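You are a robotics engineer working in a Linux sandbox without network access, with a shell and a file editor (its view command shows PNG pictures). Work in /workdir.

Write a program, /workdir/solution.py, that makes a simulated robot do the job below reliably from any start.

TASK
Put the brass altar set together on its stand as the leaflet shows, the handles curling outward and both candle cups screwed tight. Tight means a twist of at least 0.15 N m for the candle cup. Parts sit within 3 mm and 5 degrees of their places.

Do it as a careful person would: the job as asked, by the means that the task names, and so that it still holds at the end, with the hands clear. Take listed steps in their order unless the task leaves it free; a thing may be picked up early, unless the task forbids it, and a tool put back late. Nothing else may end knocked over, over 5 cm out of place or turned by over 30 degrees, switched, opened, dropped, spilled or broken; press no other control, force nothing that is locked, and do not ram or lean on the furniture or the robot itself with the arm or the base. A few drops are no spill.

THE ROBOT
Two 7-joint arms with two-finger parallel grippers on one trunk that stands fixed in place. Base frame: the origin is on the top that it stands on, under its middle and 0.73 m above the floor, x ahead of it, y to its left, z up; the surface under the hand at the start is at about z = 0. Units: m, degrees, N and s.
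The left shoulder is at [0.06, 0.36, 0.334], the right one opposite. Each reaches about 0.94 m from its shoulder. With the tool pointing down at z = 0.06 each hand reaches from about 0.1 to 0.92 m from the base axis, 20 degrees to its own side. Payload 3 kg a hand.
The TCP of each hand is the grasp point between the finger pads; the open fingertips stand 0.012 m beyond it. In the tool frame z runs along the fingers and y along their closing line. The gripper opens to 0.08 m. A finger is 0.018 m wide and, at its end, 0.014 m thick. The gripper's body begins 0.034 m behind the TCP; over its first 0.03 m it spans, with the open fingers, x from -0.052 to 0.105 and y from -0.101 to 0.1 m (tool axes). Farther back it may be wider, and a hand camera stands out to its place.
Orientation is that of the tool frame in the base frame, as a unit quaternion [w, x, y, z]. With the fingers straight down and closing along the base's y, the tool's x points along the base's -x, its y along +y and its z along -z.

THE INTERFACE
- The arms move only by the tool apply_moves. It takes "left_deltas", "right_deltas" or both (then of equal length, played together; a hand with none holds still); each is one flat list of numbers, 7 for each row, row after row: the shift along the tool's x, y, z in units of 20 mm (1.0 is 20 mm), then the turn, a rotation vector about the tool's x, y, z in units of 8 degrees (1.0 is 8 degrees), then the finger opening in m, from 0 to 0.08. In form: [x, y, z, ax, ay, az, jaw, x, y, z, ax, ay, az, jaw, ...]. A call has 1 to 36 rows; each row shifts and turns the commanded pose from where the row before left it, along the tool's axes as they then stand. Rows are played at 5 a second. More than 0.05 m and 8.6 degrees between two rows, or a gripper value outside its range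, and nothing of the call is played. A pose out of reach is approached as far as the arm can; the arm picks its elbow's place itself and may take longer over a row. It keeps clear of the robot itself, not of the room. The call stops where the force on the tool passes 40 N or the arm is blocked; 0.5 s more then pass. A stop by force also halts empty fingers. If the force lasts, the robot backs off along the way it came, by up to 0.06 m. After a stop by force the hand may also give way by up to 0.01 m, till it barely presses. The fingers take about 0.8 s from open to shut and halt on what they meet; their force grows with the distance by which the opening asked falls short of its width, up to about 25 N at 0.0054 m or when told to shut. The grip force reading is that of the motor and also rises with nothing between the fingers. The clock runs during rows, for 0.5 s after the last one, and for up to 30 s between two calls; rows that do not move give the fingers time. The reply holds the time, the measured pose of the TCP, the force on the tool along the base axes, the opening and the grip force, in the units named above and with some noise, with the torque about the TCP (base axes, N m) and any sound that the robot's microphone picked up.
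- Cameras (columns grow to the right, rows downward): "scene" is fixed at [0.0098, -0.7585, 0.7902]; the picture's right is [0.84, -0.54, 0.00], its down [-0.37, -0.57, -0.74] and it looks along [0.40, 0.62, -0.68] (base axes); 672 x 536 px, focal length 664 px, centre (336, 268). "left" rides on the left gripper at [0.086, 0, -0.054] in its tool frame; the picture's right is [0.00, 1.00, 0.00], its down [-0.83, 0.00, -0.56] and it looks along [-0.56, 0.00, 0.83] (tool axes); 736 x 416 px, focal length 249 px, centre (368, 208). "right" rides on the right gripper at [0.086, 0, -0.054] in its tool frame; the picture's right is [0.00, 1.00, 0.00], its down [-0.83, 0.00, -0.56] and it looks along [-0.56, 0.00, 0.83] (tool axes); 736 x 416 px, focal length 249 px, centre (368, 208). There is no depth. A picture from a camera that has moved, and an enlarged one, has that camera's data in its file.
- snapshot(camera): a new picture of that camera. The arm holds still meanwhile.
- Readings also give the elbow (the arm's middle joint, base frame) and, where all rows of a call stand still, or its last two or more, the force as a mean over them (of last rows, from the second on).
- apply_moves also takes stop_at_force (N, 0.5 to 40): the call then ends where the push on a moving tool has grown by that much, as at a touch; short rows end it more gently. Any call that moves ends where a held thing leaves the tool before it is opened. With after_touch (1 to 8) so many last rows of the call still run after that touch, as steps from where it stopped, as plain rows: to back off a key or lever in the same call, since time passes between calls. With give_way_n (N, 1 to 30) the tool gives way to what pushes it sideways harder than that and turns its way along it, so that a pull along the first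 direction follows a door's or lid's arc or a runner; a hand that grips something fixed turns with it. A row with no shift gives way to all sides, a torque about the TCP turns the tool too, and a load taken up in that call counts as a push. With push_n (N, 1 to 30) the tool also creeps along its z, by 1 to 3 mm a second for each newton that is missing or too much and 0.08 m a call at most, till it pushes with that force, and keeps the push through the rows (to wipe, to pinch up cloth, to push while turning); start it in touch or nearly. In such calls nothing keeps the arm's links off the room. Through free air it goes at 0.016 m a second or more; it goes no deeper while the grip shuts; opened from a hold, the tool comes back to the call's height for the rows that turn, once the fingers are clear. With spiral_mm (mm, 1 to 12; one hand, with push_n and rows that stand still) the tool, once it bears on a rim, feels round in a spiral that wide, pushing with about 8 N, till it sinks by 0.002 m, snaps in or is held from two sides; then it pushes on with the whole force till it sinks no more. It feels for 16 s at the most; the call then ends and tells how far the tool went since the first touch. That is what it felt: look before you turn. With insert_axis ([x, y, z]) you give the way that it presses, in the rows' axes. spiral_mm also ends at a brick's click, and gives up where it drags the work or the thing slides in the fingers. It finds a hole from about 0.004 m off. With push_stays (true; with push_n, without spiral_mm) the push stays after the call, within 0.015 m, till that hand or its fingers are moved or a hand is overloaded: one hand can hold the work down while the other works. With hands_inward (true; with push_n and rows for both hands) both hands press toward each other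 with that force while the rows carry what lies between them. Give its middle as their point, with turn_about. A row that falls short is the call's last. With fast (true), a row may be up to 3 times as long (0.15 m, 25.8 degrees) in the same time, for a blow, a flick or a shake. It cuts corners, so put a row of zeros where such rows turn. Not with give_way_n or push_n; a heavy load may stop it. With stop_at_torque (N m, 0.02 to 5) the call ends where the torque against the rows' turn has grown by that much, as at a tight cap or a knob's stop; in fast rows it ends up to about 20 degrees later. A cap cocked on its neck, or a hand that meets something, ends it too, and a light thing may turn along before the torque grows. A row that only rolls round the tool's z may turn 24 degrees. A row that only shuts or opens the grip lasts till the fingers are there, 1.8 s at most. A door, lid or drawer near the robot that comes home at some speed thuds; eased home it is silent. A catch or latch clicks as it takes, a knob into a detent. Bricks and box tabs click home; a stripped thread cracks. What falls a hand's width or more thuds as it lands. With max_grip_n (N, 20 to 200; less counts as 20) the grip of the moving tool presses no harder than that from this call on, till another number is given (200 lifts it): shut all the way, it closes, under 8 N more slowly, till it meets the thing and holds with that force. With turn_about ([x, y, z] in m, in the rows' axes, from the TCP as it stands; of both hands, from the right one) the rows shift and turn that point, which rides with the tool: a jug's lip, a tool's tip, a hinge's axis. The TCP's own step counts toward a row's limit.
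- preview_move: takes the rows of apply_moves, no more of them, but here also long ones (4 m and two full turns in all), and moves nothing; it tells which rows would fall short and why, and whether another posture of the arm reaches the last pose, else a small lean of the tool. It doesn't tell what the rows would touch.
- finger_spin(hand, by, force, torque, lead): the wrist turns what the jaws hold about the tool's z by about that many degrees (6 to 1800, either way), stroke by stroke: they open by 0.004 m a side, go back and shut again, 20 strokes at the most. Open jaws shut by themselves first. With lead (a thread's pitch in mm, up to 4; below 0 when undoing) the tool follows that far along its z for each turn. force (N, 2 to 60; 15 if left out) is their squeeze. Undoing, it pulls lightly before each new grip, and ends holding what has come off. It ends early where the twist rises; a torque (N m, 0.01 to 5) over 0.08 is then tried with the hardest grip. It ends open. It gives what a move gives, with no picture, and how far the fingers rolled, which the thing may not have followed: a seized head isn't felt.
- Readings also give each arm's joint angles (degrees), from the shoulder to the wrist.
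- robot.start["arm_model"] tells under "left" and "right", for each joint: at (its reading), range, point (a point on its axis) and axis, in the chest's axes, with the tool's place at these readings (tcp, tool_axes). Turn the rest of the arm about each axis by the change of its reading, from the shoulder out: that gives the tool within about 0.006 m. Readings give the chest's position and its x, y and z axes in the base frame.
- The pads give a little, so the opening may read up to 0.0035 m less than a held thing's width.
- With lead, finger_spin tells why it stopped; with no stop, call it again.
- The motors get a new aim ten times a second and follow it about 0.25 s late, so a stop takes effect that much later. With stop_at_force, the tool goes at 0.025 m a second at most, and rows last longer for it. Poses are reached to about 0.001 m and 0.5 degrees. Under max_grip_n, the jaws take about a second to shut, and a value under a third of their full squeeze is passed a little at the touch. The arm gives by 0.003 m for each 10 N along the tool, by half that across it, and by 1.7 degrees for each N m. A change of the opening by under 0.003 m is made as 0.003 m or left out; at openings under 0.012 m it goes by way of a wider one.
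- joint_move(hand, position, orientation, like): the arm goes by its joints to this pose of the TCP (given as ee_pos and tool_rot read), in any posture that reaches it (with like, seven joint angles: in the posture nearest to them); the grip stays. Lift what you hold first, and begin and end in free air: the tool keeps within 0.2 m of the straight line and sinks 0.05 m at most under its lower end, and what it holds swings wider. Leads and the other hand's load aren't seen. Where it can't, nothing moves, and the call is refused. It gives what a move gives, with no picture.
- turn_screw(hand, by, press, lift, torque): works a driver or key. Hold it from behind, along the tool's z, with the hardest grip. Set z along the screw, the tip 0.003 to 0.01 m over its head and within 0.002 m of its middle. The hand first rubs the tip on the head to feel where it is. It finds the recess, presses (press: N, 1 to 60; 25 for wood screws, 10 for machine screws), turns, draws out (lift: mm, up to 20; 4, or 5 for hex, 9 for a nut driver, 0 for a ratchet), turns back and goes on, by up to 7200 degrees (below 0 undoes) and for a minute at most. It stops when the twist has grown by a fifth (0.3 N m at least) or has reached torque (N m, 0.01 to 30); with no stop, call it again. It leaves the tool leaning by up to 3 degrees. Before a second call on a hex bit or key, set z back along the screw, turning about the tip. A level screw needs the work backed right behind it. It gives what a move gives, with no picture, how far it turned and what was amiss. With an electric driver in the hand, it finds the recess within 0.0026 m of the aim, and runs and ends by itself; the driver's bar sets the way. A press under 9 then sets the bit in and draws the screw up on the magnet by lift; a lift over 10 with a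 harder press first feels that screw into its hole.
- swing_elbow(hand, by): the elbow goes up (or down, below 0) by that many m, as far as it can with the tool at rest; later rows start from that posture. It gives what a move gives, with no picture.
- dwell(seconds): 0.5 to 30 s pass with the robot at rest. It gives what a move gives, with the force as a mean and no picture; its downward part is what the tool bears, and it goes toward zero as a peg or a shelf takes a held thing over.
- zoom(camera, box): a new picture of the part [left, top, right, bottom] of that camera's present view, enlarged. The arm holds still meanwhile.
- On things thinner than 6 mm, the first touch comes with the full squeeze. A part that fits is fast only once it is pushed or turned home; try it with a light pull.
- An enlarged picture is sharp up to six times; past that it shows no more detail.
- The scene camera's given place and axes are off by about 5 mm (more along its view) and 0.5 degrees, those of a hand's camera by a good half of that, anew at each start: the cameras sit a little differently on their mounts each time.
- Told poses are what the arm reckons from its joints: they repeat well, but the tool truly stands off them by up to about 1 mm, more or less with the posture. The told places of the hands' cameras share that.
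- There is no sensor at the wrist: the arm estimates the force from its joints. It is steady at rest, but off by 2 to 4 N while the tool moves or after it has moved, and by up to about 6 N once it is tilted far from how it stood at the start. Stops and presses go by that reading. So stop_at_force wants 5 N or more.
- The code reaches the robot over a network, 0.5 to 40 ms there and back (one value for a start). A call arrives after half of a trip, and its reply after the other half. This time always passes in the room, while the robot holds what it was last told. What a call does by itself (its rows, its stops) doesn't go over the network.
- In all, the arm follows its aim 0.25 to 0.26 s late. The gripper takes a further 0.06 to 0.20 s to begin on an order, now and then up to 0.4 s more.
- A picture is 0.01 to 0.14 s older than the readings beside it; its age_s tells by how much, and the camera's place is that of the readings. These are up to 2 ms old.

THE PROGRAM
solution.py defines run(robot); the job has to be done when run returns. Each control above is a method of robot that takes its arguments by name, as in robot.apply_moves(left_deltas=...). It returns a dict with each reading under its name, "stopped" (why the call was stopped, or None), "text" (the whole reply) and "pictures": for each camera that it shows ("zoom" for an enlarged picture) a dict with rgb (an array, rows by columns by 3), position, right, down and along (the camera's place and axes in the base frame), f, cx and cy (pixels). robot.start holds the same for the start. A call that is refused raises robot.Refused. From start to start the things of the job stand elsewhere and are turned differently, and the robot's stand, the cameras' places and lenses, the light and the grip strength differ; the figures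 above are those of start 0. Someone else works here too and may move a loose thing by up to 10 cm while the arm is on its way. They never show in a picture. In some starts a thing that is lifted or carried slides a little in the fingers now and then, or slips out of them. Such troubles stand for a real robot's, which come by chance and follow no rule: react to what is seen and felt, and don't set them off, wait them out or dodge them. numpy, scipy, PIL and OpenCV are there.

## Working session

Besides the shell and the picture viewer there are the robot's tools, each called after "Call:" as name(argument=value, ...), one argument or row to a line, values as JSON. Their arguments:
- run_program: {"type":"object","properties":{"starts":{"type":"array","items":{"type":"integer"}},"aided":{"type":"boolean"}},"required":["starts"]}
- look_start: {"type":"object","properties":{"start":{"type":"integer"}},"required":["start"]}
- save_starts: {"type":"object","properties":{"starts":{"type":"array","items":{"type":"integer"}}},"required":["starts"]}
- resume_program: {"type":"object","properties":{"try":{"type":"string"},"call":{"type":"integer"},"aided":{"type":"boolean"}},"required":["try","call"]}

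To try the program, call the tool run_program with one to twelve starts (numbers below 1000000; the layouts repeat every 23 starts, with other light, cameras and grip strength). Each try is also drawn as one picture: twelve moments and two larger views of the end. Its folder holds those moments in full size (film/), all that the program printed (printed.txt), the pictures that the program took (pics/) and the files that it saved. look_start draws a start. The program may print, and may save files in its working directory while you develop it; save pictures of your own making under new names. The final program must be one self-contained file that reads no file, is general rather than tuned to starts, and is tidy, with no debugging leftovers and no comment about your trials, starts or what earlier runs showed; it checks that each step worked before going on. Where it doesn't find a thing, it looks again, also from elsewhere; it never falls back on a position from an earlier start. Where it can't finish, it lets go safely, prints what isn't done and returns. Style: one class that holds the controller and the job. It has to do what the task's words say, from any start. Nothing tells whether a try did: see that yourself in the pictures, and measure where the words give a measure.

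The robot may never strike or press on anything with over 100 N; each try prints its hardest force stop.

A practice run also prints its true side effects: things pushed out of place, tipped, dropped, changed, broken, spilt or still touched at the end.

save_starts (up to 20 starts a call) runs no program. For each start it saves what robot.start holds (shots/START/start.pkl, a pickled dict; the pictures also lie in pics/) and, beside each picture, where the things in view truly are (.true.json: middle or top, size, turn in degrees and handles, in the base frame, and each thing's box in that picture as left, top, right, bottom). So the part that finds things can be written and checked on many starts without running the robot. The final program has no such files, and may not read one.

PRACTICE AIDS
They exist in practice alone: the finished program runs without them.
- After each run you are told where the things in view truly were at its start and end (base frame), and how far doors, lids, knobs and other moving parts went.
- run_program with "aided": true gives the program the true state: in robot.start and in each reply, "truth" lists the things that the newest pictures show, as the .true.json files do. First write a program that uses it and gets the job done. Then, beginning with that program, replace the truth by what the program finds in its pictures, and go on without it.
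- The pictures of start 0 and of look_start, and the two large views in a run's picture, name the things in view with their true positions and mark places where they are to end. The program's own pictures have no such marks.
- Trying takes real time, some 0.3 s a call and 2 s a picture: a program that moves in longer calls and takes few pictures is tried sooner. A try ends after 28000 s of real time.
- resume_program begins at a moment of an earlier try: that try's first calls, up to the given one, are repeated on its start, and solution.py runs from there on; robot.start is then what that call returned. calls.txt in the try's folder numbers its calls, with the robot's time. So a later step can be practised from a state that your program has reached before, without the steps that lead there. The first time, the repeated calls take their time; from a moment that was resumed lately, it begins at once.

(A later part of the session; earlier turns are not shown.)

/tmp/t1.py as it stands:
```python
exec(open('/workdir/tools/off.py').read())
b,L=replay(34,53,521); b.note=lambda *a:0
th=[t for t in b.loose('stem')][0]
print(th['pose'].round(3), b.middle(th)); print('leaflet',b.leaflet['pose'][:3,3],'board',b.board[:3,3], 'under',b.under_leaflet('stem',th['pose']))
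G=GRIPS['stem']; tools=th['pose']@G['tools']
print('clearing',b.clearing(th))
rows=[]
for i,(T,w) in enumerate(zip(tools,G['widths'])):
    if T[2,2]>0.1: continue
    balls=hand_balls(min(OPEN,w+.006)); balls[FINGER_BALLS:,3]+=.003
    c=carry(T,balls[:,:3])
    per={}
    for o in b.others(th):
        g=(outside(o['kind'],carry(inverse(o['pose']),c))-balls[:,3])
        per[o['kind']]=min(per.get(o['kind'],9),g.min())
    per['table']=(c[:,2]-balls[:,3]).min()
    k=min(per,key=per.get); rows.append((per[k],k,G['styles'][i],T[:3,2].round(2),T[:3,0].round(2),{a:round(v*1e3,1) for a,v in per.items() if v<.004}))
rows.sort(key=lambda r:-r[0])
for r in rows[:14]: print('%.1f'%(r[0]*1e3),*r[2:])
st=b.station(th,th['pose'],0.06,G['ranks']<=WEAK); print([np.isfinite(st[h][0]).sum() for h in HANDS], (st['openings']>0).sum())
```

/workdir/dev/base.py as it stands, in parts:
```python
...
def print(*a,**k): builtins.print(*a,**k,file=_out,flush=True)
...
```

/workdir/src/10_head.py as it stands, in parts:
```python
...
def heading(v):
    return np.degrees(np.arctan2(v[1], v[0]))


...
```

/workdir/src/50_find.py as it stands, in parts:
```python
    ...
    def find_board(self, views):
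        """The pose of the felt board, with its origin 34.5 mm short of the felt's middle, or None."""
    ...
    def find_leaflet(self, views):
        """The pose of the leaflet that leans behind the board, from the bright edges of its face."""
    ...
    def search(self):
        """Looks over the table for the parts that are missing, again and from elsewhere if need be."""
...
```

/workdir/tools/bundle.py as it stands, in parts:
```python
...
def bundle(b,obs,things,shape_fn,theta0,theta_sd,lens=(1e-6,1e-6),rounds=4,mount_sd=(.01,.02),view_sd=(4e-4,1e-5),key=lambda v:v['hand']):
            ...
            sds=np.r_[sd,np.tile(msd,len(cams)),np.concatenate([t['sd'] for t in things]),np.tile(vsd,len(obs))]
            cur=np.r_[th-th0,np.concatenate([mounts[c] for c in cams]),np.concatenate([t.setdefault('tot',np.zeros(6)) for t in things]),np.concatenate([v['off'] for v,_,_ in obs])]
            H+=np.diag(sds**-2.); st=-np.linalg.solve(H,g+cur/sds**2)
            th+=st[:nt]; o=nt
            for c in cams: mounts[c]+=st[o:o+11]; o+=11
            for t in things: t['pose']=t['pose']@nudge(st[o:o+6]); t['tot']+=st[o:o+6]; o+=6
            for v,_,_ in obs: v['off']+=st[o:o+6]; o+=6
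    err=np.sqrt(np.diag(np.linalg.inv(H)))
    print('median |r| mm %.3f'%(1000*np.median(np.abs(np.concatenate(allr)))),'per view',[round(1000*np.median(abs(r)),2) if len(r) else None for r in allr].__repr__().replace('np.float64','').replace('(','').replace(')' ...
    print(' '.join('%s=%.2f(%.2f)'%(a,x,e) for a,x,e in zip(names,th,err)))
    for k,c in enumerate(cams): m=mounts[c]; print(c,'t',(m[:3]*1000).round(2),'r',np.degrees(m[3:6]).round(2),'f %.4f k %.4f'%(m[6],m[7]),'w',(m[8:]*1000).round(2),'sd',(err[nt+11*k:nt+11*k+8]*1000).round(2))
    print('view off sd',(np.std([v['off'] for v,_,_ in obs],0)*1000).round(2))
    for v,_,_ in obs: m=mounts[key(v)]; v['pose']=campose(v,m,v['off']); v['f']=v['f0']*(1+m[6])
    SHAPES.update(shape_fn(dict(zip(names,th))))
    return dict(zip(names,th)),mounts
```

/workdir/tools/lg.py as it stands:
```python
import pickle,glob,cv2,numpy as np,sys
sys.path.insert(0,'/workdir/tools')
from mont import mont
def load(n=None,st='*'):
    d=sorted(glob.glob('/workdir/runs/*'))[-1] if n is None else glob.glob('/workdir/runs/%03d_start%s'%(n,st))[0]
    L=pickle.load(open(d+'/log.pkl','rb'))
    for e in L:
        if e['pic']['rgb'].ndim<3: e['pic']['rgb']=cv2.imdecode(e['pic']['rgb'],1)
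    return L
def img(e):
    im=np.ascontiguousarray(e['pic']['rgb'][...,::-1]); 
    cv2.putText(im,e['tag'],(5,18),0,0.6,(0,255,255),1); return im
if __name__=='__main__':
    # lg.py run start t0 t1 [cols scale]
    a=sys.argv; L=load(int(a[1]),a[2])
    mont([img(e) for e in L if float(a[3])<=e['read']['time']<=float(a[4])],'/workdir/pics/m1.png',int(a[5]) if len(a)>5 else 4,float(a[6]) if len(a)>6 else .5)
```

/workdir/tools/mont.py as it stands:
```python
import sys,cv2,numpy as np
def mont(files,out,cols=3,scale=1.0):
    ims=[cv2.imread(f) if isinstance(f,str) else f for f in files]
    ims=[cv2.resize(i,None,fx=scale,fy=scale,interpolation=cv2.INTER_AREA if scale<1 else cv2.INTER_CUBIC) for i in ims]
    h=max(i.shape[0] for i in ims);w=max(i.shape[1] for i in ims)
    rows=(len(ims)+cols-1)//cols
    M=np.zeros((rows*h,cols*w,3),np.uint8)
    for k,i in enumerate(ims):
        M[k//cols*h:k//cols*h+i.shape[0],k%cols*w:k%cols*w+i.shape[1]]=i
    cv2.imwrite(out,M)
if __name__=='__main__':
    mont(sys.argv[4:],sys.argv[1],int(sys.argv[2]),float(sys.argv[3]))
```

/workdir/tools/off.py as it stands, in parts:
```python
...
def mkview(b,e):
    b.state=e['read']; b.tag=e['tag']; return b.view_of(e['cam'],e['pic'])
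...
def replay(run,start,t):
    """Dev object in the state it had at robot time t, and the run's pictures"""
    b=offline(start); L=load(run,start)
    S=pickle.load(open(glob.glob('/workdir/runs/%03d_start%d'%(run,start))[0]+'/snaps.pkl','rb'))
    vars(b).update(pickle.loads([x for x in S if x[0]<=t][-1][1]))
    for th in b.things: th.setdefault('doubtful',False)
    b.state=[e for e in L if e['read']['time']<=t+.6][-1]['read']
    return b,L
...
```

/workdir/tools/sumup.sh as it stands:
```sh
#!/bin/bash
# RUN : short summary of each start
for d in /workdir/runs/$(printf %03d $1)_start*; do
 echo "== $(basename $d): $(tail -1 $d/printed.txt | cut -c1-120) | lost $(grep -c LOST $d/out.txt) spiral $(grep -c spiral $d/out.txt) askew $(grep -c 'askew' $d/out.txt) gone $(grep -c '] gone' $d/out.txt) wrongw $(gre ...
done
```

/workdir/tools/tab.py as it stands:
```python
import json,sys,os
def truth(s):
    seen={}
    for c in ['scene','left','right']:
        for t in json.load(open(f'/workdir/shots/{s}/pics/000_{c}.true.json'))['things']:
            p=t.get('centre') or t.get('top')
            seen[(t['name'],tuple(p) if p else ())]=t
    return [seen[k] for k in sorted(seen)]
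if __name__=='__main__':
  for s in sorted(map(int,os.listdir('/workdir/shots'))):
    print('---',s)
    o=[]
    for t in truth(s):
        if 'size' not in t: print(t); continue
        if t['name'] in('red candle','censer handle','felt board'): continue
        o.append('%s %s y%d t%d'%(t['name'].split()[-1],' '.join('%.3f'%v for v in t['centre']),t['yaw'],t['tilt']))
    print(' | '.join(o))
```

Call:
run_program(
  starts=[71,73,76,78,80,82,83,84,85,86,87,89],
  aided=true,
)

```text
start 71: the program ran to its end; ended at 1041 s after 691 calls; force stops 0; side effects: none; picture: runs/036_start71/film.png
truly, at the start (base frame, m): brass censer middle [0.47, 0.395, 0.064], turned -90.0 degrees; censer handle middle [0.45, 0.076, 0.049], turned 90.0 degrees; censer handle middle [0.45, -0.087, 0.049], turned -90.0 degrees; censer lid middle [0.324, -0.409, 0.04], turned 94.0 degrees; candlestick stem middle [0.297, 0.39, 0.045], turned 129.0 degrees; drip pan middle [0.25, 0.284, 0.021], turned 105.0 degrees; red candle middle [0.45, 0.155, 0.05], turned -90.0 degrees; candlestick stem middle [0.483, -0.232, 0.045], turned -16.0 degrees; drip pan middle [0.407, -0.402, 0.021], turned 98.0 degrees; red candle middle [0.45, -0.165, 0.05], turned -90.0 degrees; candle cup middle [0.387, 0.412, 0.026], turned -170.0 degrees; candle cup middle [0.39, -0.254, 0.026], turned 43.0 degrees; altar set leaflet middle [0.64, -0.005, 0.133], turned -90.0 degrees; felt board middle [0.375, -0.005, 0.014], turned -90.0 degrees; rosewood stand middle [0.335, -0.005, 0.085], turned -90.0 degrees
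truly, at the end (base frame, m): brass censer middle [0.335, -0.005, 0.081], turned -90.0 degrees; censer handle middle [0.335, 0.047, 0.13], turned 90.0 degrees; censer handle middle [0.334, -0.057, 0.13], turned -90.0 degrees; censer lid middle [0.335, -0.005, 0.152], turned -150.0 degrees; candlestick stem middle [0.336, 0.116, 0.097], turned 152.0 degrees; drip pan middle [0.336, 0.116, 0.139], turned 61.0 degrees; red candle middle [0.336, 0.116, 0.201], turned -105.0 degrees; candlestick stem middle [0.335, -0.127, 0.097], turned -7.0 degrees; drip pan middle [0.335, -0.128, 0.139], turned 145.0 degrees; red candle middle [0.335, -0.127, 0.201], turned -90.0 degrees; candle cup middle [0.336, 0.117, 0.164], turned -49.0 degrees; candle cup middle [0.335, -0.127, 0.164], turned -30.0 degrees
truly, parts that move: herb spinner crank turns from 0 (shut) to 360 (open) degrees: -0 at the start, -0 to -0 on the way, -0 at the end
The altar set is assembled.

start 73: the program ran to its end; ended at 1165 s after 785 calls; force stops 0; side effects: none; picture: runs/036_start73/film.png
truly, at the start (base frame, m): brass censer middle [0.475, 0.351, 0.064], turned 122.0 degrees; censer handle middle [0.45, 0.077, 0.049], turned 90.0 degrees; censer handle middle [0.45, -0.087, 0.049], turned -90.0 degrees; censer lid middle [0.327, -0.373, 0.04], turned -134.0 degrees; candlestick stem middle [0.234, -0.011, 0.045], turned -174.0 degrees; drip pan middle [0.325, 0.382, 0.021], turned -176.0 degrees; red candle middle [0.45, 0.155, 0.05], turned -90.0 degrees; candlestick stem middle [0.506, -0.353, 0.045], turned -87.0 degrees; drip pan middle [0.432, -0.387, 0.021], turned -96.0 degrees; red candle middle [0.45, -0.165, 0.05], turned -90.0 degrees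; candle cup middle [0.379, 0.255, 0.026], turned -109.0 degrees; candle cup middle [0.396, -0.229, 0.026], turned 61.0 degrees; altar set leaflet middle [0.64, -0.005, 0.133], turned -90.0 degrees; felt board middle [0.375, -0.005, 0.014], turned -90.0 degrees; rosewood stand middle [0.335, -0.005, 0.085], turned -90.0 degrees
truly, at the end (base frame, m): brass censer middle [0.335, -0.005, 0.081], turned -90.0 degrees; censer handle middle [0.334, 0.048, 0.13], turned 91.0 degrees; censer handle middle [0.335, -0.057, 0.13], turned -90.0 degrees; censer lid middle [0.334, -0.004, 0.152], turned -25.0 degrees; candlestick stem middle [0.335, 0.118, 0.097], turned -174.0 degrees; drip pan middle [0.334, 0.117, 0.139], turned -114.0 degrees; red candle middle [0.335, 0.116, 0.201], turned -105.0 degrees; candlestick stem middle [0.335, -0.128, 0.097], turned -95.0 degrees; drip pan middle [0.335, -0.127, 0.139], turned -52.0 degrees; red candle middle [0.335, -0.128, 0.201], turned -90.0 degrees; candle cup middle [0.335, 0.117, 0.164], turned 29.0 degrees; candle cup middle [0.335, -0.127, 0.164], turned -62.0 degrees
truly, parts that move: herb spinner crank turns from 0 (shut) to 360 (open) degrees: -0 at the start, -0 to -0 on the way, -0 at the end
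The altar set is assembled.

start 76: the program ran to its end; ended at 465 s after 334 calls; force stops 0; side effects: none; picture: runs/036_start76/film.png
truly, at the start (base frame, m): brass censer middle [0.44, 0.338, 0.064], turned 93.0 degrees; censer handle middle [0.45, 0.177, 0.049], turned 90.0 degrees; censer handle middle [0.45, 0.014, 0.049], turned -90.0 degrees; candlestick stem middle [0.233, 0.382, 0.045], turned -73.0 degrees; drip pan middle [0.326, 0.481, 0.021], turned -13.0 degrees; red candle middle [0.45, 0.255, 0.05], turned -90.0 degrees; candlestick stem middle [0.623, -0.152, 0.015], turned 86.0 degrees; drip pan middle [0.505, -0.294, 0.022], turned 22.0 degrees; red candle middle [0.45, -0.065, 0.05], turned -90.0 degrees; candle cup middle [0.432, 0.478, 0.026], turned 7.0 degrees; candle cup middle [0.432, -0.199, 0.026], turned -11.0 degrees; altar set leaflet middle [0.643, 0.09, 0.133], turned -91.0 degrees; felt board middle [0.375, 0.095, 0.014], turned -90.0 degrees; rosewood stand middle [0.335, 0.095, 0.085], turned -90.0 degrees
truly, at the end (base frame, m): brass censer middle [0.335, 0.094, 0.081], turned -90.0 degrees; censer handle middle [0.334, 0.147, 0.13], turned 91.0 degrees; censer handle middle [0.335, 0.042, 0.13], turned -90.0 degrees; censer lid middle [0.334, 0.095, 0.152], turned -131.0 degrees; candlestick stem middle [0.336, 0.217, 0.097], turned -35.0 degrees; drip pan middle [0.326, 0.481, 0.021], turned -13.0 degrees; red candle middle [0.45, 0.255, 0.05], turned -90.0 degrees; candlestick stem middle [0.623, -0.152, 0.015], turned 86.0 degrees; drip pan middle [0.505, -0.294, 0.022], turned 22.0 degrees; red candle middle [0.45, -0.065, 0.05], turned -90.0 degrees; candle cup middle [0.434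, 0.475, 0.026], turned -53.0 degrees; candle cup middle [0.433, -0.203, 0.026], turned -81.0 degrees
Not done: right stem, left pan, right pan, left cup, right cup, left candle, right candle

start 78: the program ran to its end; ended at 1002 s after 668 calls; force stops 0; side effects: none; picture: runs/036_start78/film.png
truly, at the start (base frame, m): brass censer middle [0.473, 0.27, 0.064], turned -90.0 degrees; censer handle middle [0.45, 0.076, 0.049], turned 90.0 degrees; censer handle middle [0.45, -0.087, 0.049], turned -90.0 degrees; censer lid middle [0.353, -0.391, 0.04], turned -97.0 degrees; candlestick stem middle [0.33, 0.215, 0.045], turned -90.0 degrees; drip pan middle [0.279, 0.289, 0.021], turned -35.0 degrees; red candle middle [0.45, 0.155, 0.05], turned -90.0 degrees; candlestick stem middle [0.357, -0.298, 0.045], turned -30.0 degrees; drip pan middle [0.476, -0.231, 0.021], turned 171.0 degrees; red candle middle [0.45, -0.165, 0.05], turned -90.0 degrees; candle cup middle [0.419, 0.386, 0.026], turned 58.0 degrees; candle cup middle [0.44, -0.384, 0.026], turned -124.0 degrees; altar set leaflet middle [0.64, -0.005, 0.133], turned -90.0 degrees
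truly, at the end (base frame, m): brass censer middle [0.334, -0.005, 0.081], turned -90.0 degrees; censer handle middle [0.334, 0.047, 0.13], turned 91.0 degrees; censer handle middle [0.334, -0.058, 0.13], turned -90.0 degrees; censer lid middle [0.333, -0.005, 0.152], turned -36.0 degrees; candlestick stem middle [0.334, 0.117, 0.097], turned -113.0 degrees; drip pan middle [0.334, 0.117, 0.139], turned -80.0 degrees; red candle middle [0.334, 0.117, 0.201], turned -105.0 degrees; candlestick stem middle [0.334, -0.126, 0.097], turned -52.0 degrees; drip pan middle [0.333, -0.127, 0.139], turned 172.0 degrees; red candle middle [0.334, -0.127, 0.201], turned -90.0 degrees; candle cup middle [0.334, 0.117, 0.164], turned -38.0 degrees; candle cup middle [0.334, -0.127, 0.164], turned 31.0 degrees
truly, parts that move: herb spinner crank turns from 0 (shut) to 360 (open) degrees: -0 at the start, -0 to -0 on the way, -0 at the end
The altar set is assembled.

start 80: the program ran to its end; ended at 1049 s after 653 calls; force stops 0; side effects: none; picture: runs/036_start80/film.png
truly, at the start (base frame, m): brass censer middle [0.393, 0.342, 0.064], turned -153.0 degrees; censer handle middle [0.45, 0.177, 0.049], turned 90.0 degrees; censer handle middle [0.45, 0.013, 0.049], turned -90.0 degrees; censer lid middle [0.295, -0.125, 0.04], turned 65.0 degrees; candlestick stem middle [0.248, 0.279, 0.045], turned 154.0 degrees; drip pan middle [0.314, 0.535, 0.017], turned 51.0 degrees; red candle middle [0.45, 0.255, 0.05], turned -90.0 degrees; candlestick stem middle [0.397, -0.156, 0.045], turned 30.0 degrees; drip pan middle [0.467, -0.228, 0.021], turned -180.0 degrees; red candle middle [0.45, -0.065, 0.05], turned -90.0 degrees; candle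 cup middle [0.477, 0.47, 0.026], turned 63.0 degrees; candle cup middle [0.462, -0.132, 0.026], turned -142.0 degrees; altar set leaflet middle [0.64, 0.095, 0.133], turned -90.0 degrees; rosewood stand middle [0.335, 0.095, 0.085], turned -90.0 degrees; felt board middle [0.375, 0.095, 0.014], turned -90.0 degrees
truly, at the end (base frame, m): brass censer middle [0.335, 0.096, 0.081], turned -90.0 degrees; censer handle middle [0.335, 0.148, 0.13], turned 90.0 degrees; censer handle middle [0.335, 0.043, 0.13], turned -90.0 degrees; censer lid middle [0.334, 0.096, 0.152], turned 80.0 degrees; candlestick stem middle [0.335, 0.217, 0.097], turned 173.0 degrees; drip pan middle [0.334, 0.217, 0.139], turned 103.0 degrees; red candle middle [0.335, 0.217, 0.201], turned -75.0 degrees; candlestick stem middle [0.336, -0.028, 0.097], turned 53.0 degrees; drip pan middle [0.335, -0.028, 0.139], turned -180.0 degrees; red candle middle [0.336, -0.027, 0.201], turned -75.0 degrees; candle cup middle [0.335, 0.217, 0.164], turned 42.0 degrees; candle cup middle [0.335, -0.027, 0.164], turned -25.0 degrees
The altar set is assembled.

start 82: the program ran to its end; ended at 1016 s after 666 calls; force stops 0; side effects: none; picture: runs/036_start82/film.png
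truly, at the start (base frame, m): brass censer middle [0.373, 0.369, 0.064], turned 143.0 degrees; censer handle middle [0.45, 0.076, 0.049], turned 90.0 degrees; censer handle middle [0.45, -0.087, 0.049], turned -90.0 degrees; censer lid middle [0.317, -0.382, 0.04], turned 97.0 degrees; candlestick stem middle [0.347, 0.252, 0.045], turned 38.0 degrees; drip pan middle [0.245, 0.271, 0.021], turned 51.0 degrees; red candle middle [0.45, 0.155, 0.05], turned -90.0 degrees; candlestick stem middle [0.471, -0.312, 0.045], turned 48.0 degrees; drip pan middle [0.393, -0.326, 0.021], turned -7.0 degrees; red candle middle [0.45, -0.165, 0.05], turned -90.0 degrees; candle cup middle [0.486, 0.418, 0.026], turned -135.0 degrees; candle cup middle [0.39, -0.492, 0.014], turned 93.0 degrees; altar set leaflet middle [0.64, -0.005, 0.133], turned -90.0 degrees; felt board middle [0.375, -0.005, 0.014], turned -90.0 degrees; rosewood stand middle [0.335, -0.005, 0.085], turned -90.0 degrees
truly, at the end (base frame, m): brass censer middle [0.334, -0.006, 0.081], turned -90.0 degrees; censer handle middle [0.334, 0.047, 0.13], turned 90.0 degrees; censer handle middle [0.335, -0.058, 0.13], turned -90.0 degrees; censer lid middle [0.334, -0.006, 0.152], turned -138.0 degrees; candlestick stem middle [0.334, 0.118, 0.097], turned 23.0 degrees; drip pan middle [0.334, 0.118, 0.139], turned -9.0 degrees; red candle middle [0.334, 0.117, 0.201], turned -105.0 degrees; candlestick stem middle [0.334, -0.127, 0.097], turned 52.0 degrees; drip pan middle [0.334, -0.127, 0.139], turned 9.0 degrees; red candle middle [0.334, -0.127, 0.201], turned -89.0 degrees; candle cup middle [0.334, 0.117, 0.164], turned -15.0 degrees; candle cup middle [0.334, -0.127, 0.164], turned 122.0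 degrees
truly, parts that move: herb spinner crank turns from 0 (shut) to 360 (open) degrees: -0 at the start, -0 to -0 on the way, -0 at the end
The altar set is assembled.

start 83: the program ran to its end; ended at 972 s after 624 calls; force stops 0; side effects: none; picture: runs/036_start83/film.png
truly, at the start (base frame, m): brass censer middle [0.441, 0.401, 0.064], turned 89.0 degrees; censer handle middle [0.45, 0.176, 0.049], turned 90.0 degrees; censer handle middle [0.45, 0.013, 0.049], turned -90.0 degrees; censer lid middle [0.231, -0.139, 0.04], turned 5.0 degrees; candlestick stem middle [0.287, 0.509, 0.045], turned -131.0 degrees; drip pan middle [0.312, 0.345, 0.021], turned 71.0 degrees; red candle middle [0.45, 0.255, 0.05], turned -90.0 degrees; candlestick stem middle [0.462, -0.14, 0.045], turned 134.0 degrees; drip pan middle [0.36, -0.135, 0.021], turned 115.0 degrees; red candle middle [0.45, -0.065, 0.05], turned -90.0 degrees; candle cup middle [0.365, 0.549, 0.014], turned 111.0 degrees; candle cup middle [0.405, -0.366, 0.014], turned -78.0 degrees; altar set leaflet middle [0.641, 0.128, 0.133], turned -90.0 degrees; rosewood stand middle [0.335, 0.095, 0.085], turned -90.0 degrees; felt board middle [0.375, 0.095, 0.014], turned -90.0 degrees
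truly, at the end (base frame, m): brass censer middle [0.335, 0.095, 0.081], turned -90.0 degrees; censer handle middle [0.335, 0.147, 0.13], turned 91.0 degrees; censer handle middle [0.335, 0.042, 0.13], turned -90.0 degrees; censer lid middle [0.334, 0.094, 0.152], turned 20.0 degrees; candlestick stem middle [0.334, 0.217, 0.097], turned -158.0 degrees; drip pan middle [0.336, 0.217, 0.139], turned 86.0 degrees; red candle middle [0.335, 0.217, 0.201], turned -75.0 degrees; candlestick stem middle [0.334, -0.027, 0.097], turned 134.0 degrees; drip pan middle [0.334, -0.027, 0.139], turned 115.0 degrees; red candle middle [0.335, -0.027, 0.201], turned -75.0 degrees; candle cup middle [0.335, 0.217, 0.164], turned 97.0 degrees; candle cup middle [0.335, -0.027, 0.164], turned 6.0 degrees
truly, parts that move: herb spinner crank turns from 0 (shut) to 360 (open) degrees: -0 at the start, -0 to -0 on the way, -0 at the end
The altar set is assembled.

start 84: the program ran to its end; ended at 1014 s after 673 calls; force stops 0; side effects: none; picture: runs/036_start84/film.png
truly, at the start (base frame, m): brass censer middle [0.485, 0.385, 0.064], turned 70.0 degrees; censer handle middle [0.45, 0.127, 0.049], turned 90.0 degrees; censer handle middle [0.45, -0.037, 0.049], turned -90.0 degrees; censer lid middle [0.31, -0.402, 0.034], turned 139.0 degrees; candlestick stem middle [0.254, 0.399, 0.045], turned 32.0 degrees; drip pan middle [0.266, 0.333, 0.021], turned -84.0 degrees; red candle middle [0.45, 0.205, 0.05], turned -90.0 degrees; candlestick stem middle [0.359, -0.226, 0.045], turned -38.0 degrees; drip pan middle [0.447, -0.349, 0.021], turned -2.0 degrees; red candle middle [0.45, -0.115, 0.05], turned -90.0 degrees; candle cup middle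 [0.37, 0.434, 0.026], turned 171.0 degrees; candle cup middle [0.379, -0.284, 0.026], turned -114.0 degrees; altar set leaflet middle [0.642, 0.028, 0.133], turned -90.0 degrees; rosewood stand middle [0.335, 0.045, 0.085], turned -90.0 degrees; felt board middle [0.375, 0.045, 0.014], turned -90.0 degrees
truly, at the end (base frame, m): brass censer middle [0.334, 0.045, 0.081], turned -90.0 degrees; censer handle middle [0.335, 0.097, 0.13], turned 90.0 degrees; censer handle middle [0.335, -0.008, 0.13], turned -90.0 degrees; censer lid middle [0.334, 0.045, 0.152], turned -165.0 degrees; candlestick stem middle [0.335, 0.167, 0.097], turned -10.0 degrees; drip pan middle [0.335, 0.167, 0.139], turned -56.0 degrees; red candle middle [0.335, 0.167, 0.201], turned -105.0 degrees; candlestick stem middle [0.334, -0.077, 0.097], turned -38.0 degrees; drip pan middle [0.335, -0.077, 0.139], turned 44.0 degrees; red candle middle [0.334, -0.077, 0.201], turned -90.0 degrees; candle cup middle [0.335, 0.167, 0.164], turned -29.0 degrees; candle cup middle [0.334, -0.077, 0.164], turned -23.0 degrees; lime middle [0.23, 0.73, 0.111], turned -80.0 degrees; kumquat middle [0.31, 0.73, 0.105], turned -93.0 degrees; sponge middle [0.25, 0.82, 0.106]
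The altar set is assembled.

start 85: the program ran to its end; ended at 1081 s after 711 calls; force stops 0; side effects: none; picture: runs/036_start85/film.png
truly, at the start (base frame, m): brass censer middle [0.479, 0.442, 0.064], turned 64.0 degrees; censer handle middle [0.45, 0.177, 0.049], turned 90.0 degrees; censer handle middle [0.45, 0.013, 0.049], turned -90.0 degrees; censer lid middle [0.298, -0.138, 0.04], turned -49.0 degrees; candlestick stem middle [0.274, 0.487, 0.045], turned 153.0 degrees; drip pan middle [0.256, 0.335, 0.021], turned 124.0 degrees; red candle middle [0.45, 0.255, 0.05], turned -90.0 degrees; candlestick stem middle [0.453, -0.141, 0.045], turned -169.0 degrees; drip pan middle [0.497, -0.245, 0.021], turned -81.0 degrees; red candle middle [0.45, -0.065, 0.05], turned -90.0 degrees; candle cup middle [0.372, 0.433, 0.026], turned 23.0 degrees; candle cup middle [0.368, -0.175, 0.026], turned 174.0 degrees; altar set leaflet middle [0.64, 0.095, 0.133], turned -90.0 degrees; felt board middle [0.375, 0.095, 0.014], turned -90.0 degrees; rosewood stand middle [0.335, 0.095, 0.085], turned -90.0 degrees
truly, at the end (base frame, m): brass censer middle [0.335, 0.094, 0.081], turned -90.0 degrees; censer handle middle [0.334, 0.146, 0.13], turned 91.0 degrees; censer handle middle [0.335, 0.042, 0.13], turned -90.0 degrees; censer lid middle [0.334, 0.094, 0.152], turned -35.0 degrees; candlestick stem middle [0.336, 0.216, 0.097], turned 131.0 degrees; drip pan middle [0.336, 0.217, 0.139], turned 124.0 degrees; red candle middle [0.335, 0.217, 0.201], turned -76.0 degrees; candlestick stem middle [0.336, -0.028, 0.097], turned -172.0 degrees; drip pan middle [0.336, -0.028, 0.139], turned -66.0 degrees; red candle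 middle [0.336, -0.027, 0.201], turned -75.0 degrees; candle cup middle [0.335, 0.217, 0.164], turned 75.0 degrees; candle cup middle [0.335, -0.027, 0.164], turned -24.0 degrees
The altar set is assembled.

start 86: the program ran to its end; ended at 1156 s after 764 calls; force stops 0; side effects: none; picture: runs/036_start86/film.png
truly, at the start (base frame, m): brass censer middle [0.448, 0.423, 0.064], turned 3.0 degrees; censer handle middle [0.45, 0.226, 0.049], turned 90.0 degrees; censer handle middle [0.45, 0.063, 0.049], turned -90.0 degrees; candlestick stem middle [0.317, 0.456, 0.045], turned -67.0 degrees; drip pan middle [0.262, 0.377, 0.021], turned 106.0 degrees; red candle middle [0.45, 0.305, 0.05], turned -90.0 degrees; candlestick stem middle [0.499, -0.213, 0.045], turned 80.0 degrees; drip pan middle [0.409, -0.203, 0.021], turned -27.0 degrees; red candle middle [0.45, -0.015, 0.05], turned -90.0 degrees; candle cup middle [0.327, 0.617, 0.014], turned -47.0 degrees; altar set leaflet middle [0.64, 0.145, 0.133], turned -90.0 degrees; felt board middle [0.375, 0.145, 0.014], turned -90.0 degrees; rosewood stand middle [0.335, 0.145, 0.085], turned -90.0 degrees
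truly, at the end (base frame, m): brass censer middle [0.334, 0.145, 0.081], turned -90.0 degrees; censer handle middle [0.334, 0.197, 0.13], turned 90.0 degrees; censer handle middle [0.335, 0.093, 0.13], turned -90.0 degrees; censer lid middle [0.333, 0.145, 0.152], turned -98.0 degrees; candlestick stem middle [0.334, 0.267, 0.097], turned -74.0 degrees; drip pan middle [0.334, 0.266, 0.139], turned 87.0 degrees; red candle middle [0.335, 0.267, 0.201], turned -68.0 degrees; candlestick stem middle [0.335, 0.023, 0.097], turned 67.0 degrees; drip pan middle [0.335, 0.022, 0.139], turned -12.0 degrees; red candle middle [0.334, 0.023, 0.201], turned -90.0 degrees; candle cup middle [0.335, 0.267, 0.164], turned 177.0 degrees; candle cup middle [0.334, 0.023, 0.164], turned -104.0 degrees; lime middle [0.23, 0.83, 0.111], turned -80.0 degrees; kumquat middle [0.31, 0.83, 0.105], turned -93.0 degrees
The altar set is assembled.

start 87: the program ran to its end; ended at 1104 s after 718 calls; force stops 0; side effects: none; picture: runs/036_start87/film.png
truly, at the start (base frame, m): brass censer middle [0.485, 0.356, 0.064], turned -8.0 degrees; censer handle middle [0.45, 0.077, 0.049], turned 90.0 degrees; censer handle middle [0.45, -0.086, 0.049], turned -90.0 degrees; censer lid middle [0.327, -0.376, 0.04], turned -55.0 degrees; candlestick stem middle [0.245, -0.077, 0.045], turned 136.0 degrees; drip pan middle [0.262, 0.291, 0.021], turned -98.0 degrees; red candle middle [0.45, 0.155, 0.05], turned -90.0 degrees; candlestick stem middle [0.437, -0.278, 0.045], turned -93.0 degrees; drip pan middle [0.506, -0.29, 0.022], turned 88.0 degrees; red candle middle [0.45, -0.165, 0.05], turned -90.0 degrees; candle cup middle [0.405, 0.235, 0.026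], turned -65.0 degrees; candle cup middle [0.497, -0.402, 0.026], turned -16.0 degrees; altar set leaflet middle [0.64, -0.005, 0.133], turned -90.0 degrees; rosewood stand middle [0.335, -0.005, 0.085], turned -90.0 degrees; felt board middle [0.375, -0.005, 0.014], turned -90.0 degrees
truly, at the end (base frame, m): brass censer middle [0.334, -0.005, 0.081], turned -90.0 degrees; censer handle middle [0.333, 0.048, 0.13], turned 90.0 degrees; censer handle middle [0.334, -0.057, 0.13], turned -90.0 degrees; censer lid middle [0.333, -0.005, 0.152], turned 12.0 degrees; candlestick stem middle [0.335, 0.116, 0.097], turned -15.0 degrees; drip pan middle [0.335, 0.117, 0.139], turned -142.0 degrees; red candle middle [0.335, 0.117, 0.201], turned -105.0 degrees; candlestick stem middle [0.335, -0.127, 0.097], turned -68.0 degrees; drip pan middle [0.335, -0.127, 0.139], turned 56.0 degrees; red candle middle [0.334, -0.127, 0.201], turned -89.0 degrees; candle cup middle [0.335, 0.117, 0.164], turned 29.0 degrees; candle cup middle [0.335, -0.127, 0.164], turned -74.0 degrees; herb spinner crank middle [0.503, 0.735, 0.248], turned to -0.0 degrees (shut 0.0, open 360.0); kumquat middle [0.31, 0.68, 0.105], turned -93.0 degrees; sponge middle [0.25, 0.77, 0.106]
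truly, parts that move: herb spinner crank turns from 0 (shut) to 360 (open) degrees: -0 at the start, -0 to -0 on the way, -0 at the end
The altar set is assembled.

start 89: the program ran to its end; ended at 1123 s after 737 calls; force stops 0; side effects: none; picture: runs/036_start89/film.png
truly, at the start (base frame, m): brass censer middle [0.434, 0.393, 0.064], turned 14.0 degrees; censer handle middle [0.45, 0.176, 0.049], turned 90.0 degrees; censer handle middle [0.45, 0.013, 0.049], turned -90.0 degrees; censer lid middle [0.265, -0.145, 0.04], turned -138.0 degrees; candlestick stem middle [0.305, 0.483, 0.045], turned 174.0 degrees; drip pan middle [0.233, 0.339, 0.021], turned -81.0 degrees; red candle middle [0.45, 0.255, 0.05], turned -90.0 degrees; candlestick stem middle [0.464, -0.324, 0.045], turned -130.0 degrees; drip pan middle [0.434, -0.141, 0.021], turned 155.0 degrees; red candle middle [0.45, -0.065, 0.05], turned -90.0 degrees; candle cup middle [0.557, 0.392, 0.014], turned 76.0 degrees; candle cup middle [0.379, -0.375, 0.014], turned -101.0 degrees; altar set leaflet middle [0.64, 0.095, 0.133], turned -90.0 degrees
truly, at the end (base frame, m): brass censer middle [0.335, 0.095, 0.081], turned -89.0 degrees; censer handle middle [0.335, 0.148, 0.13], turned 91.0 degrees; censer handle middle [0.336, 0.043, 0.13], turned -90.0 degrees; censer lid middle [0.335, 0.096, 0.152], turned -123.0 degrees; candlestick stem middle [0.335, 0.217, 0.097], turned 152.0 degrees; drip pan middle [0.336, 0.217, 0.139], turned -69.0 degrees; red candle middle [0.336, 0.217, 0.201], turned -75.0 degrees; candlestick stem middle [0.336, -0.027, 0.097], turned -131.0 degrees; drip pan middle [0.336, -0.027, 0.139], turned 170.0 degrees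; red candle middle [0.335, -0.026, 0.201], turned -75.0 degrees; candle cup middle [0.336, 0.217, 0.164], turned -83.0 degrees; candle cup middle [0.335, -0.027, 0.164], turned 120.0 degrees
The altar set is assembled.
```

```bash
cd /workdir; tools/sumup.sh 36 | sed 's/The altar set is assembled./OK/; s/ [a-zA-Z]* 0//g' | cut -c1-120; awk '/======= stem -1/{p=1} p' runs/036_start76/out.txt | sed -E 's/ +/ /g; s/q \[[^]]*\]//' | cut -c1-140 | head; sed -i 's/replay(34,53,521)/replay(36,76,450)/' /tmp/t1.py; python3 /tmp/t1.py 2>&1 | sed 's/np.float64//g' | cut -c1-150 | head -14
```

```text
== 036_start71: OK | spiral 1 askew 7
== 036_start73: OK | lost 1 askew 9 refused 1 lowered 1 notthere 1
== 036_start76: Not done: right stem, left pan, right pan, left cup, right cup, left candle, right candle | askew 3
== 036_start78: OK | askew 9
== 036_start80: OK | spiral 1 askew 4
== 036_start82: OK | askew 7
== 036_start83: OK | spiral 1 askew 4
== 036_start84: OK | askew 9
== 036_start85: OK | askew 6 refused 5
== 036_start86: OK | lost 1 askew 7 stopped 1 notthere 1
== 036_start87: OK | spiral 1 askew 9
== 036_start89: OK | lost 1 askew 7 lowered 1 notthere 1
[393 759] ======= stem -1
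[414 778] inspect stem [ 0.623 -0.151 0.016] 3 stem 0.92 0.92 [ 0.591 -0.149 0.014] lean 90.1 stem90 1768/0.92/1.00 stem90 1768/0.92/1.00 st
[442 800] inspect stem [ 0.624 -0.151 0.014] 3 stem 0.95 0.93 [ 0.591 -0.149 0.013] lean 89.9 stem90 1871/0.95/1.00 stem90 1870/0.95/1.00 st
TRUTH [('censer', [0.335, 0.094, 0.081], 0), ('handle', [0.334, 0.147, 0.13], 0), ('handle', [0.335, 0.042, 0.13], 0), ('lid', [0.334, 0.095
[[ 0.001  0.062  0.998  0.591]
 [-0.     0.998 -0.062 -0.149]
 [-1.     0.     0.001  0.013]
 [ 0.     0.     0.     1.   ]] [ 0.624 -0.151  0.013]
leaflet [0.643 0.086 0.   ] board [0.338 0.094 0.012] under False
clearing 0.06
0.3 7090 [ 0.03  0.5  -0.87] [-0.05 -0.86 -0.5 ] {'leaflet': (0.3)}
0.3 6910 [ 0.03  0.5  -0.87] [-0.05 -0.86 -0.5 ] {'leaflet': (0.3)}
-1.3 6910 [ 0.04  0.61 -0.79] [-0.05 -0.79 -0.61] {'table': (-1.3)}
-1.3 7090 [ 0.04  0.61 -0.79] [-0.05 -0.79 -0.61] {'table': (-1.3)}
-2.2 6090 [ 0.03  0.5  -0.87] [-0.05 -0.86 -0.5 ] {'leaflet': (-2.2)}
-2.2 5910 [ 0.03  0.5  -0.87] [-0.05 -0.86 -0.5 ] {'leaflet': (-2.2)}
-4.7 5090 [ 0.03  0.5  -0.87] [-0.05 -0.86 -0.5 ] {'leaflet': (-4.7), 'table': (2.7)}
-4.7 4910 [ 0.03  0.5  -0.87] [-0.05 -0.86 -0.5 ] {'leaflet': (-4.7), 'table': (2.7)}
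```

```bash
cd /workdir && cat > /tmp/t3.py <<'E'
exec(open('/workdir/tools/off.py').read())
for d in sorted(glob.glob('/workdir/runs/03[246]_start*')):
    S=pickle.load(open(d+'/snaps.pkl','rb')); s=int(d.split('start')[1])
    st=pickle.loads(S[100][1])
    T=[t for t in truth(s%23) if 'leaflet' in t['name']][0]; B=[t for t in truth(s%23) if 'felt' in t['name']]
    lp=st['leaflet']['pose']; bp=st['board']
    print('%d:%.0f,%.0f/%.1f(%.1f)'%(s,(lp[0,3]-T['centre'][0])*1e3,(lp[1,3]-T['centre'][1])*1e3,heading(lp[:3,0]),T['yaw']+90),end='  ')
print(T)
E
python3 /tmp/t3.py
```

```text
25:3,-3/0.0(0.0)  27:3,2/0.0(0.0)  29:1,1/0.3(0.0)  32:0,7/0.2(0.0)  34:0,-2/0.0(0.0)  36:3,5/-0.1(0.0)  38:1,-3/-0.3(0.0)  43:-2,3/0.0(0.0)  44:2,-2/0.0(0.0)  46:1,-0/0.0(0.0)  46:1,-0/0.0(0.0)  47:-1,-0/0.0(0.0)  49:-1,-5/0.3(0.0)  51:4,3/0.4(0.0)  52:-2,-0/0.0(0.0)  53:-4,-1/0.4(-1.0)  54:-1,-5/0.1(0.0)  56:-0,1/0.2(0.0)  58:4,-4/0.1(1.0)  65:2,-2/0.0(0.0)  67:2,-5/0.0(0.0)  68:-2,-1/-0.3(0.0)  71:3,1/0.0(0.0)  73:-1,3/0.0(0.0)  76:-0,-4/0.0(-1.0)  78:1,0/0.0(0.0)  80:-1,5/0.0(0.0)  82:-1,-2/0.0(0.0)  83:1,6/-0.2(0.0)  84:1,1/0.0(0.0)  85:2,-1/0.0(0.0)  86:-1,-0/0.0(0.0)  87:1,-3/0.0(0.0)  89:3,-3/0.0(0.0)  {'name': 'altar set leaflet', 'centre': [0.64, 0.095, 0.133], 'size': [0.42, 0.193, 0.265], 'yaw': -90.0, 'tilt': 0, 'foot_top_z': [0.0, 0.265], 'box': [314, 101, 736, 348]}
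```

```bash
cd /workdir && cat > /tmp/t3.py <<'E'
exec(open('/workdir/tools/off.py').read())
import re
R=[]
for d in sorted(glob.glob('/workdir/runs/03[46]_start*')):
    s=int(d.split('start')[1]); run=int(d.split('/')[-1][:3])
    t=float(re.search(r'\[(\d+) \d+\] spot',open(d+'/out.txt').read()).group(1))
    b,L=replay(run,s,t+1); b.note=lambda *a:0
    st=b.state
    V=[mkview(b,e) for e in L if e['read']['time']<=t+.6 and e['pic']['f']<300]; b.state=st
    T=[t for t in truth(s%23) if 'leaflet' in t['name']][0]; B=[t for t in truth(s%23) if 'rosewood' in t['name']] or [t for t in L[3]['truth']+L[8]['truth'] if 'rosewood' in t['name']]
    c=np.array(B[0]['centre'][:2]); old=b.board[:2,3]-c; oldl=b.leaflet['pose'][1,3]-T['centre'][1]
    nb=b.find_board(V)
    if nb is None: print(s,'none'); continue
    b.board=nb
    l=b.find_leaflet(V); l4=b.find_leaflet(V[:4])
    R.append(np.r_[old,nb[:2,3]-c,oldl,l[1,3]-T['centre'][1],l4[1,3]-T['centre'][1]]*1e3)
    print(s,len(V),R[-1].round(0),'%.1f'%heading(nb[:3,0]))
print(np.mean(R,0),np.std(R,0))
E
python3 /tmp/t3.py
```

```text
46 24 [ 1. -0.  1. -1. -0.  1.  1.] 0.0
47 25 [ 2. -4.  1. -1. -0. -1. -1.] 0.0
49 25 [ 1. -1.  2.  0. -5.  0.  0.] 0.0
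51 24 [ 4.  1.  1. -0.  3. -0.  2.] 0.0
52 24 [-2. -2.  1.  0. -0.  0.  0.] 0.0
53 25 [-1. -2.  1. -1. -1. -1. -1.] 0.2
54 25 [ 2. -4.  0. -2. -5. -2. -2.] 0.0
56 24 [-0. -2.  1.  1.  1.  1.  1.] 0.0
58 26 [ 1. -2.  1.  0. -4. -1. -1.] 0.0
65 26 [ 2. -2.  2. -1. -2.  1.  1.] 0.0
67 26 [ 2. -5.  3. -1. -5. -1. -3.] 0.0
68 24 [-1. -1.  2.  0. -1.  0.  0.] 0.0
71 24 [ 3.  1.  1. -0.  1. -0. -0.] 0.0
73 24 [-1.  1.  1. -1.  3. -1.  1.] 0.0
76 25 [ 3. -1.  1.  1. -4.  1.  1.] 0.2
78 24 [1. 0. 2. 0. 0. 0. 0.] 0.0
80 25 [-1.  5.  1.  1.  5. -1. -1.] 0.0
82 24 [-1. -2.  1. -2. -2. -0. -0.] 0.0
83 25 [ 2.  4.  1. -0.  6. -1.  1.] 0.0
84 24 [ 3.  1.  0. -1.  1. -1.  1.] 0.0
85 25 [ 2.  1.  1.  1. -1. -1. -1.] 0.0
86 26 [-1. -0.  1. -2. -0. -2. -2.] 0.0
87 24 [ 1. -1.  0. -0. -3. -0. -0.] 0.0
89 25 [ 3. -1.  2.  0. -3. -3. -1.] -0.1
[ 0.997 -0.661  1.104 -0.382 -0.677 -0.498 -0.165] [1.55  2.25  0.576 0.897 3.012 0.947 1.159]
```

```bash
cd /workdir && cat > /tmp/t3.py <<'E'
exec(open('/workdir/tools/off.py').read())
import re
for d in sorted(glob.glob('/workdir/runs/03[1246]_start*')+glob.glob('/workdir/runs/028_start*')):
    s=int(d.split('start')[1]); run=int(d.split('/')[-1][:3])
    txt=open(d+'/out.txt').read()
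    for m in list(re.finditer(r'\[(\d+) \d+\] not there.*\n(?:.*\n)*?\[(\d+) \d+\] (spot|inspect)',txt))[:2]:
        t0,t=float(m.group(1)),float(m.group(2))
        b,L=replay(run,s,t+1); b.note=lambda *a:0
        st=b.state; E=[e for e in L if t0+1<=e['read']['time']<=t+.6 and e['pic']['f']<300]
        V=[mkview(b,e) for e in E]; b.state=st
        T=[x for e in E for x in e['truth'] if 'leaflet' in x['name']]
        if not V or not T: continue
        l=b.find_leaflet(V); nb=b.find_board(V)
        print(run,s,t,len(V),'new %.0f old %.0f'%((l[1,3]-T[-1]['centre'][1])*1e3,(b.leaflet['pose'][1,3]-T[-1]['centre'][1])*1e3),T[-1]['centre'],T[-1]['yaw'], None if nb is None else ((nb-b.board)[:2,3]*1e3).round(0))
E
python3 /tmp/t3.py
```

```text
32 46 312.0 7 new 1 old 11 [0.638, -0.016, 0.133] -88.0 [-0.  1.]
34 47 720.0 7 new -0 old -0 [0.643, 0.083, 0.133] -90.0 [-2.  4.]
34 58 289.0 7 new -0 old -4 [0.637, 0.14, 0.133] -89.0 [-0.  2.]
34 58 777.0 7 new -0 old -4 [0.637, 0.14, 0.133] -89.0 [-0.  2.]
36 73 607.0 7 new -0 old 2 [0.643, -0.004, 0.133] -89.0 [ 1. -2.]
36 86 392.0 7 new -2 old -0 [0.64, 0.145, 0.133] -90.0 [ 1. -2.]
36 89 537.0 7 new -1 old -3 [0.64, 0.095, 0.133] -90.0 [-2.  1.]
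```

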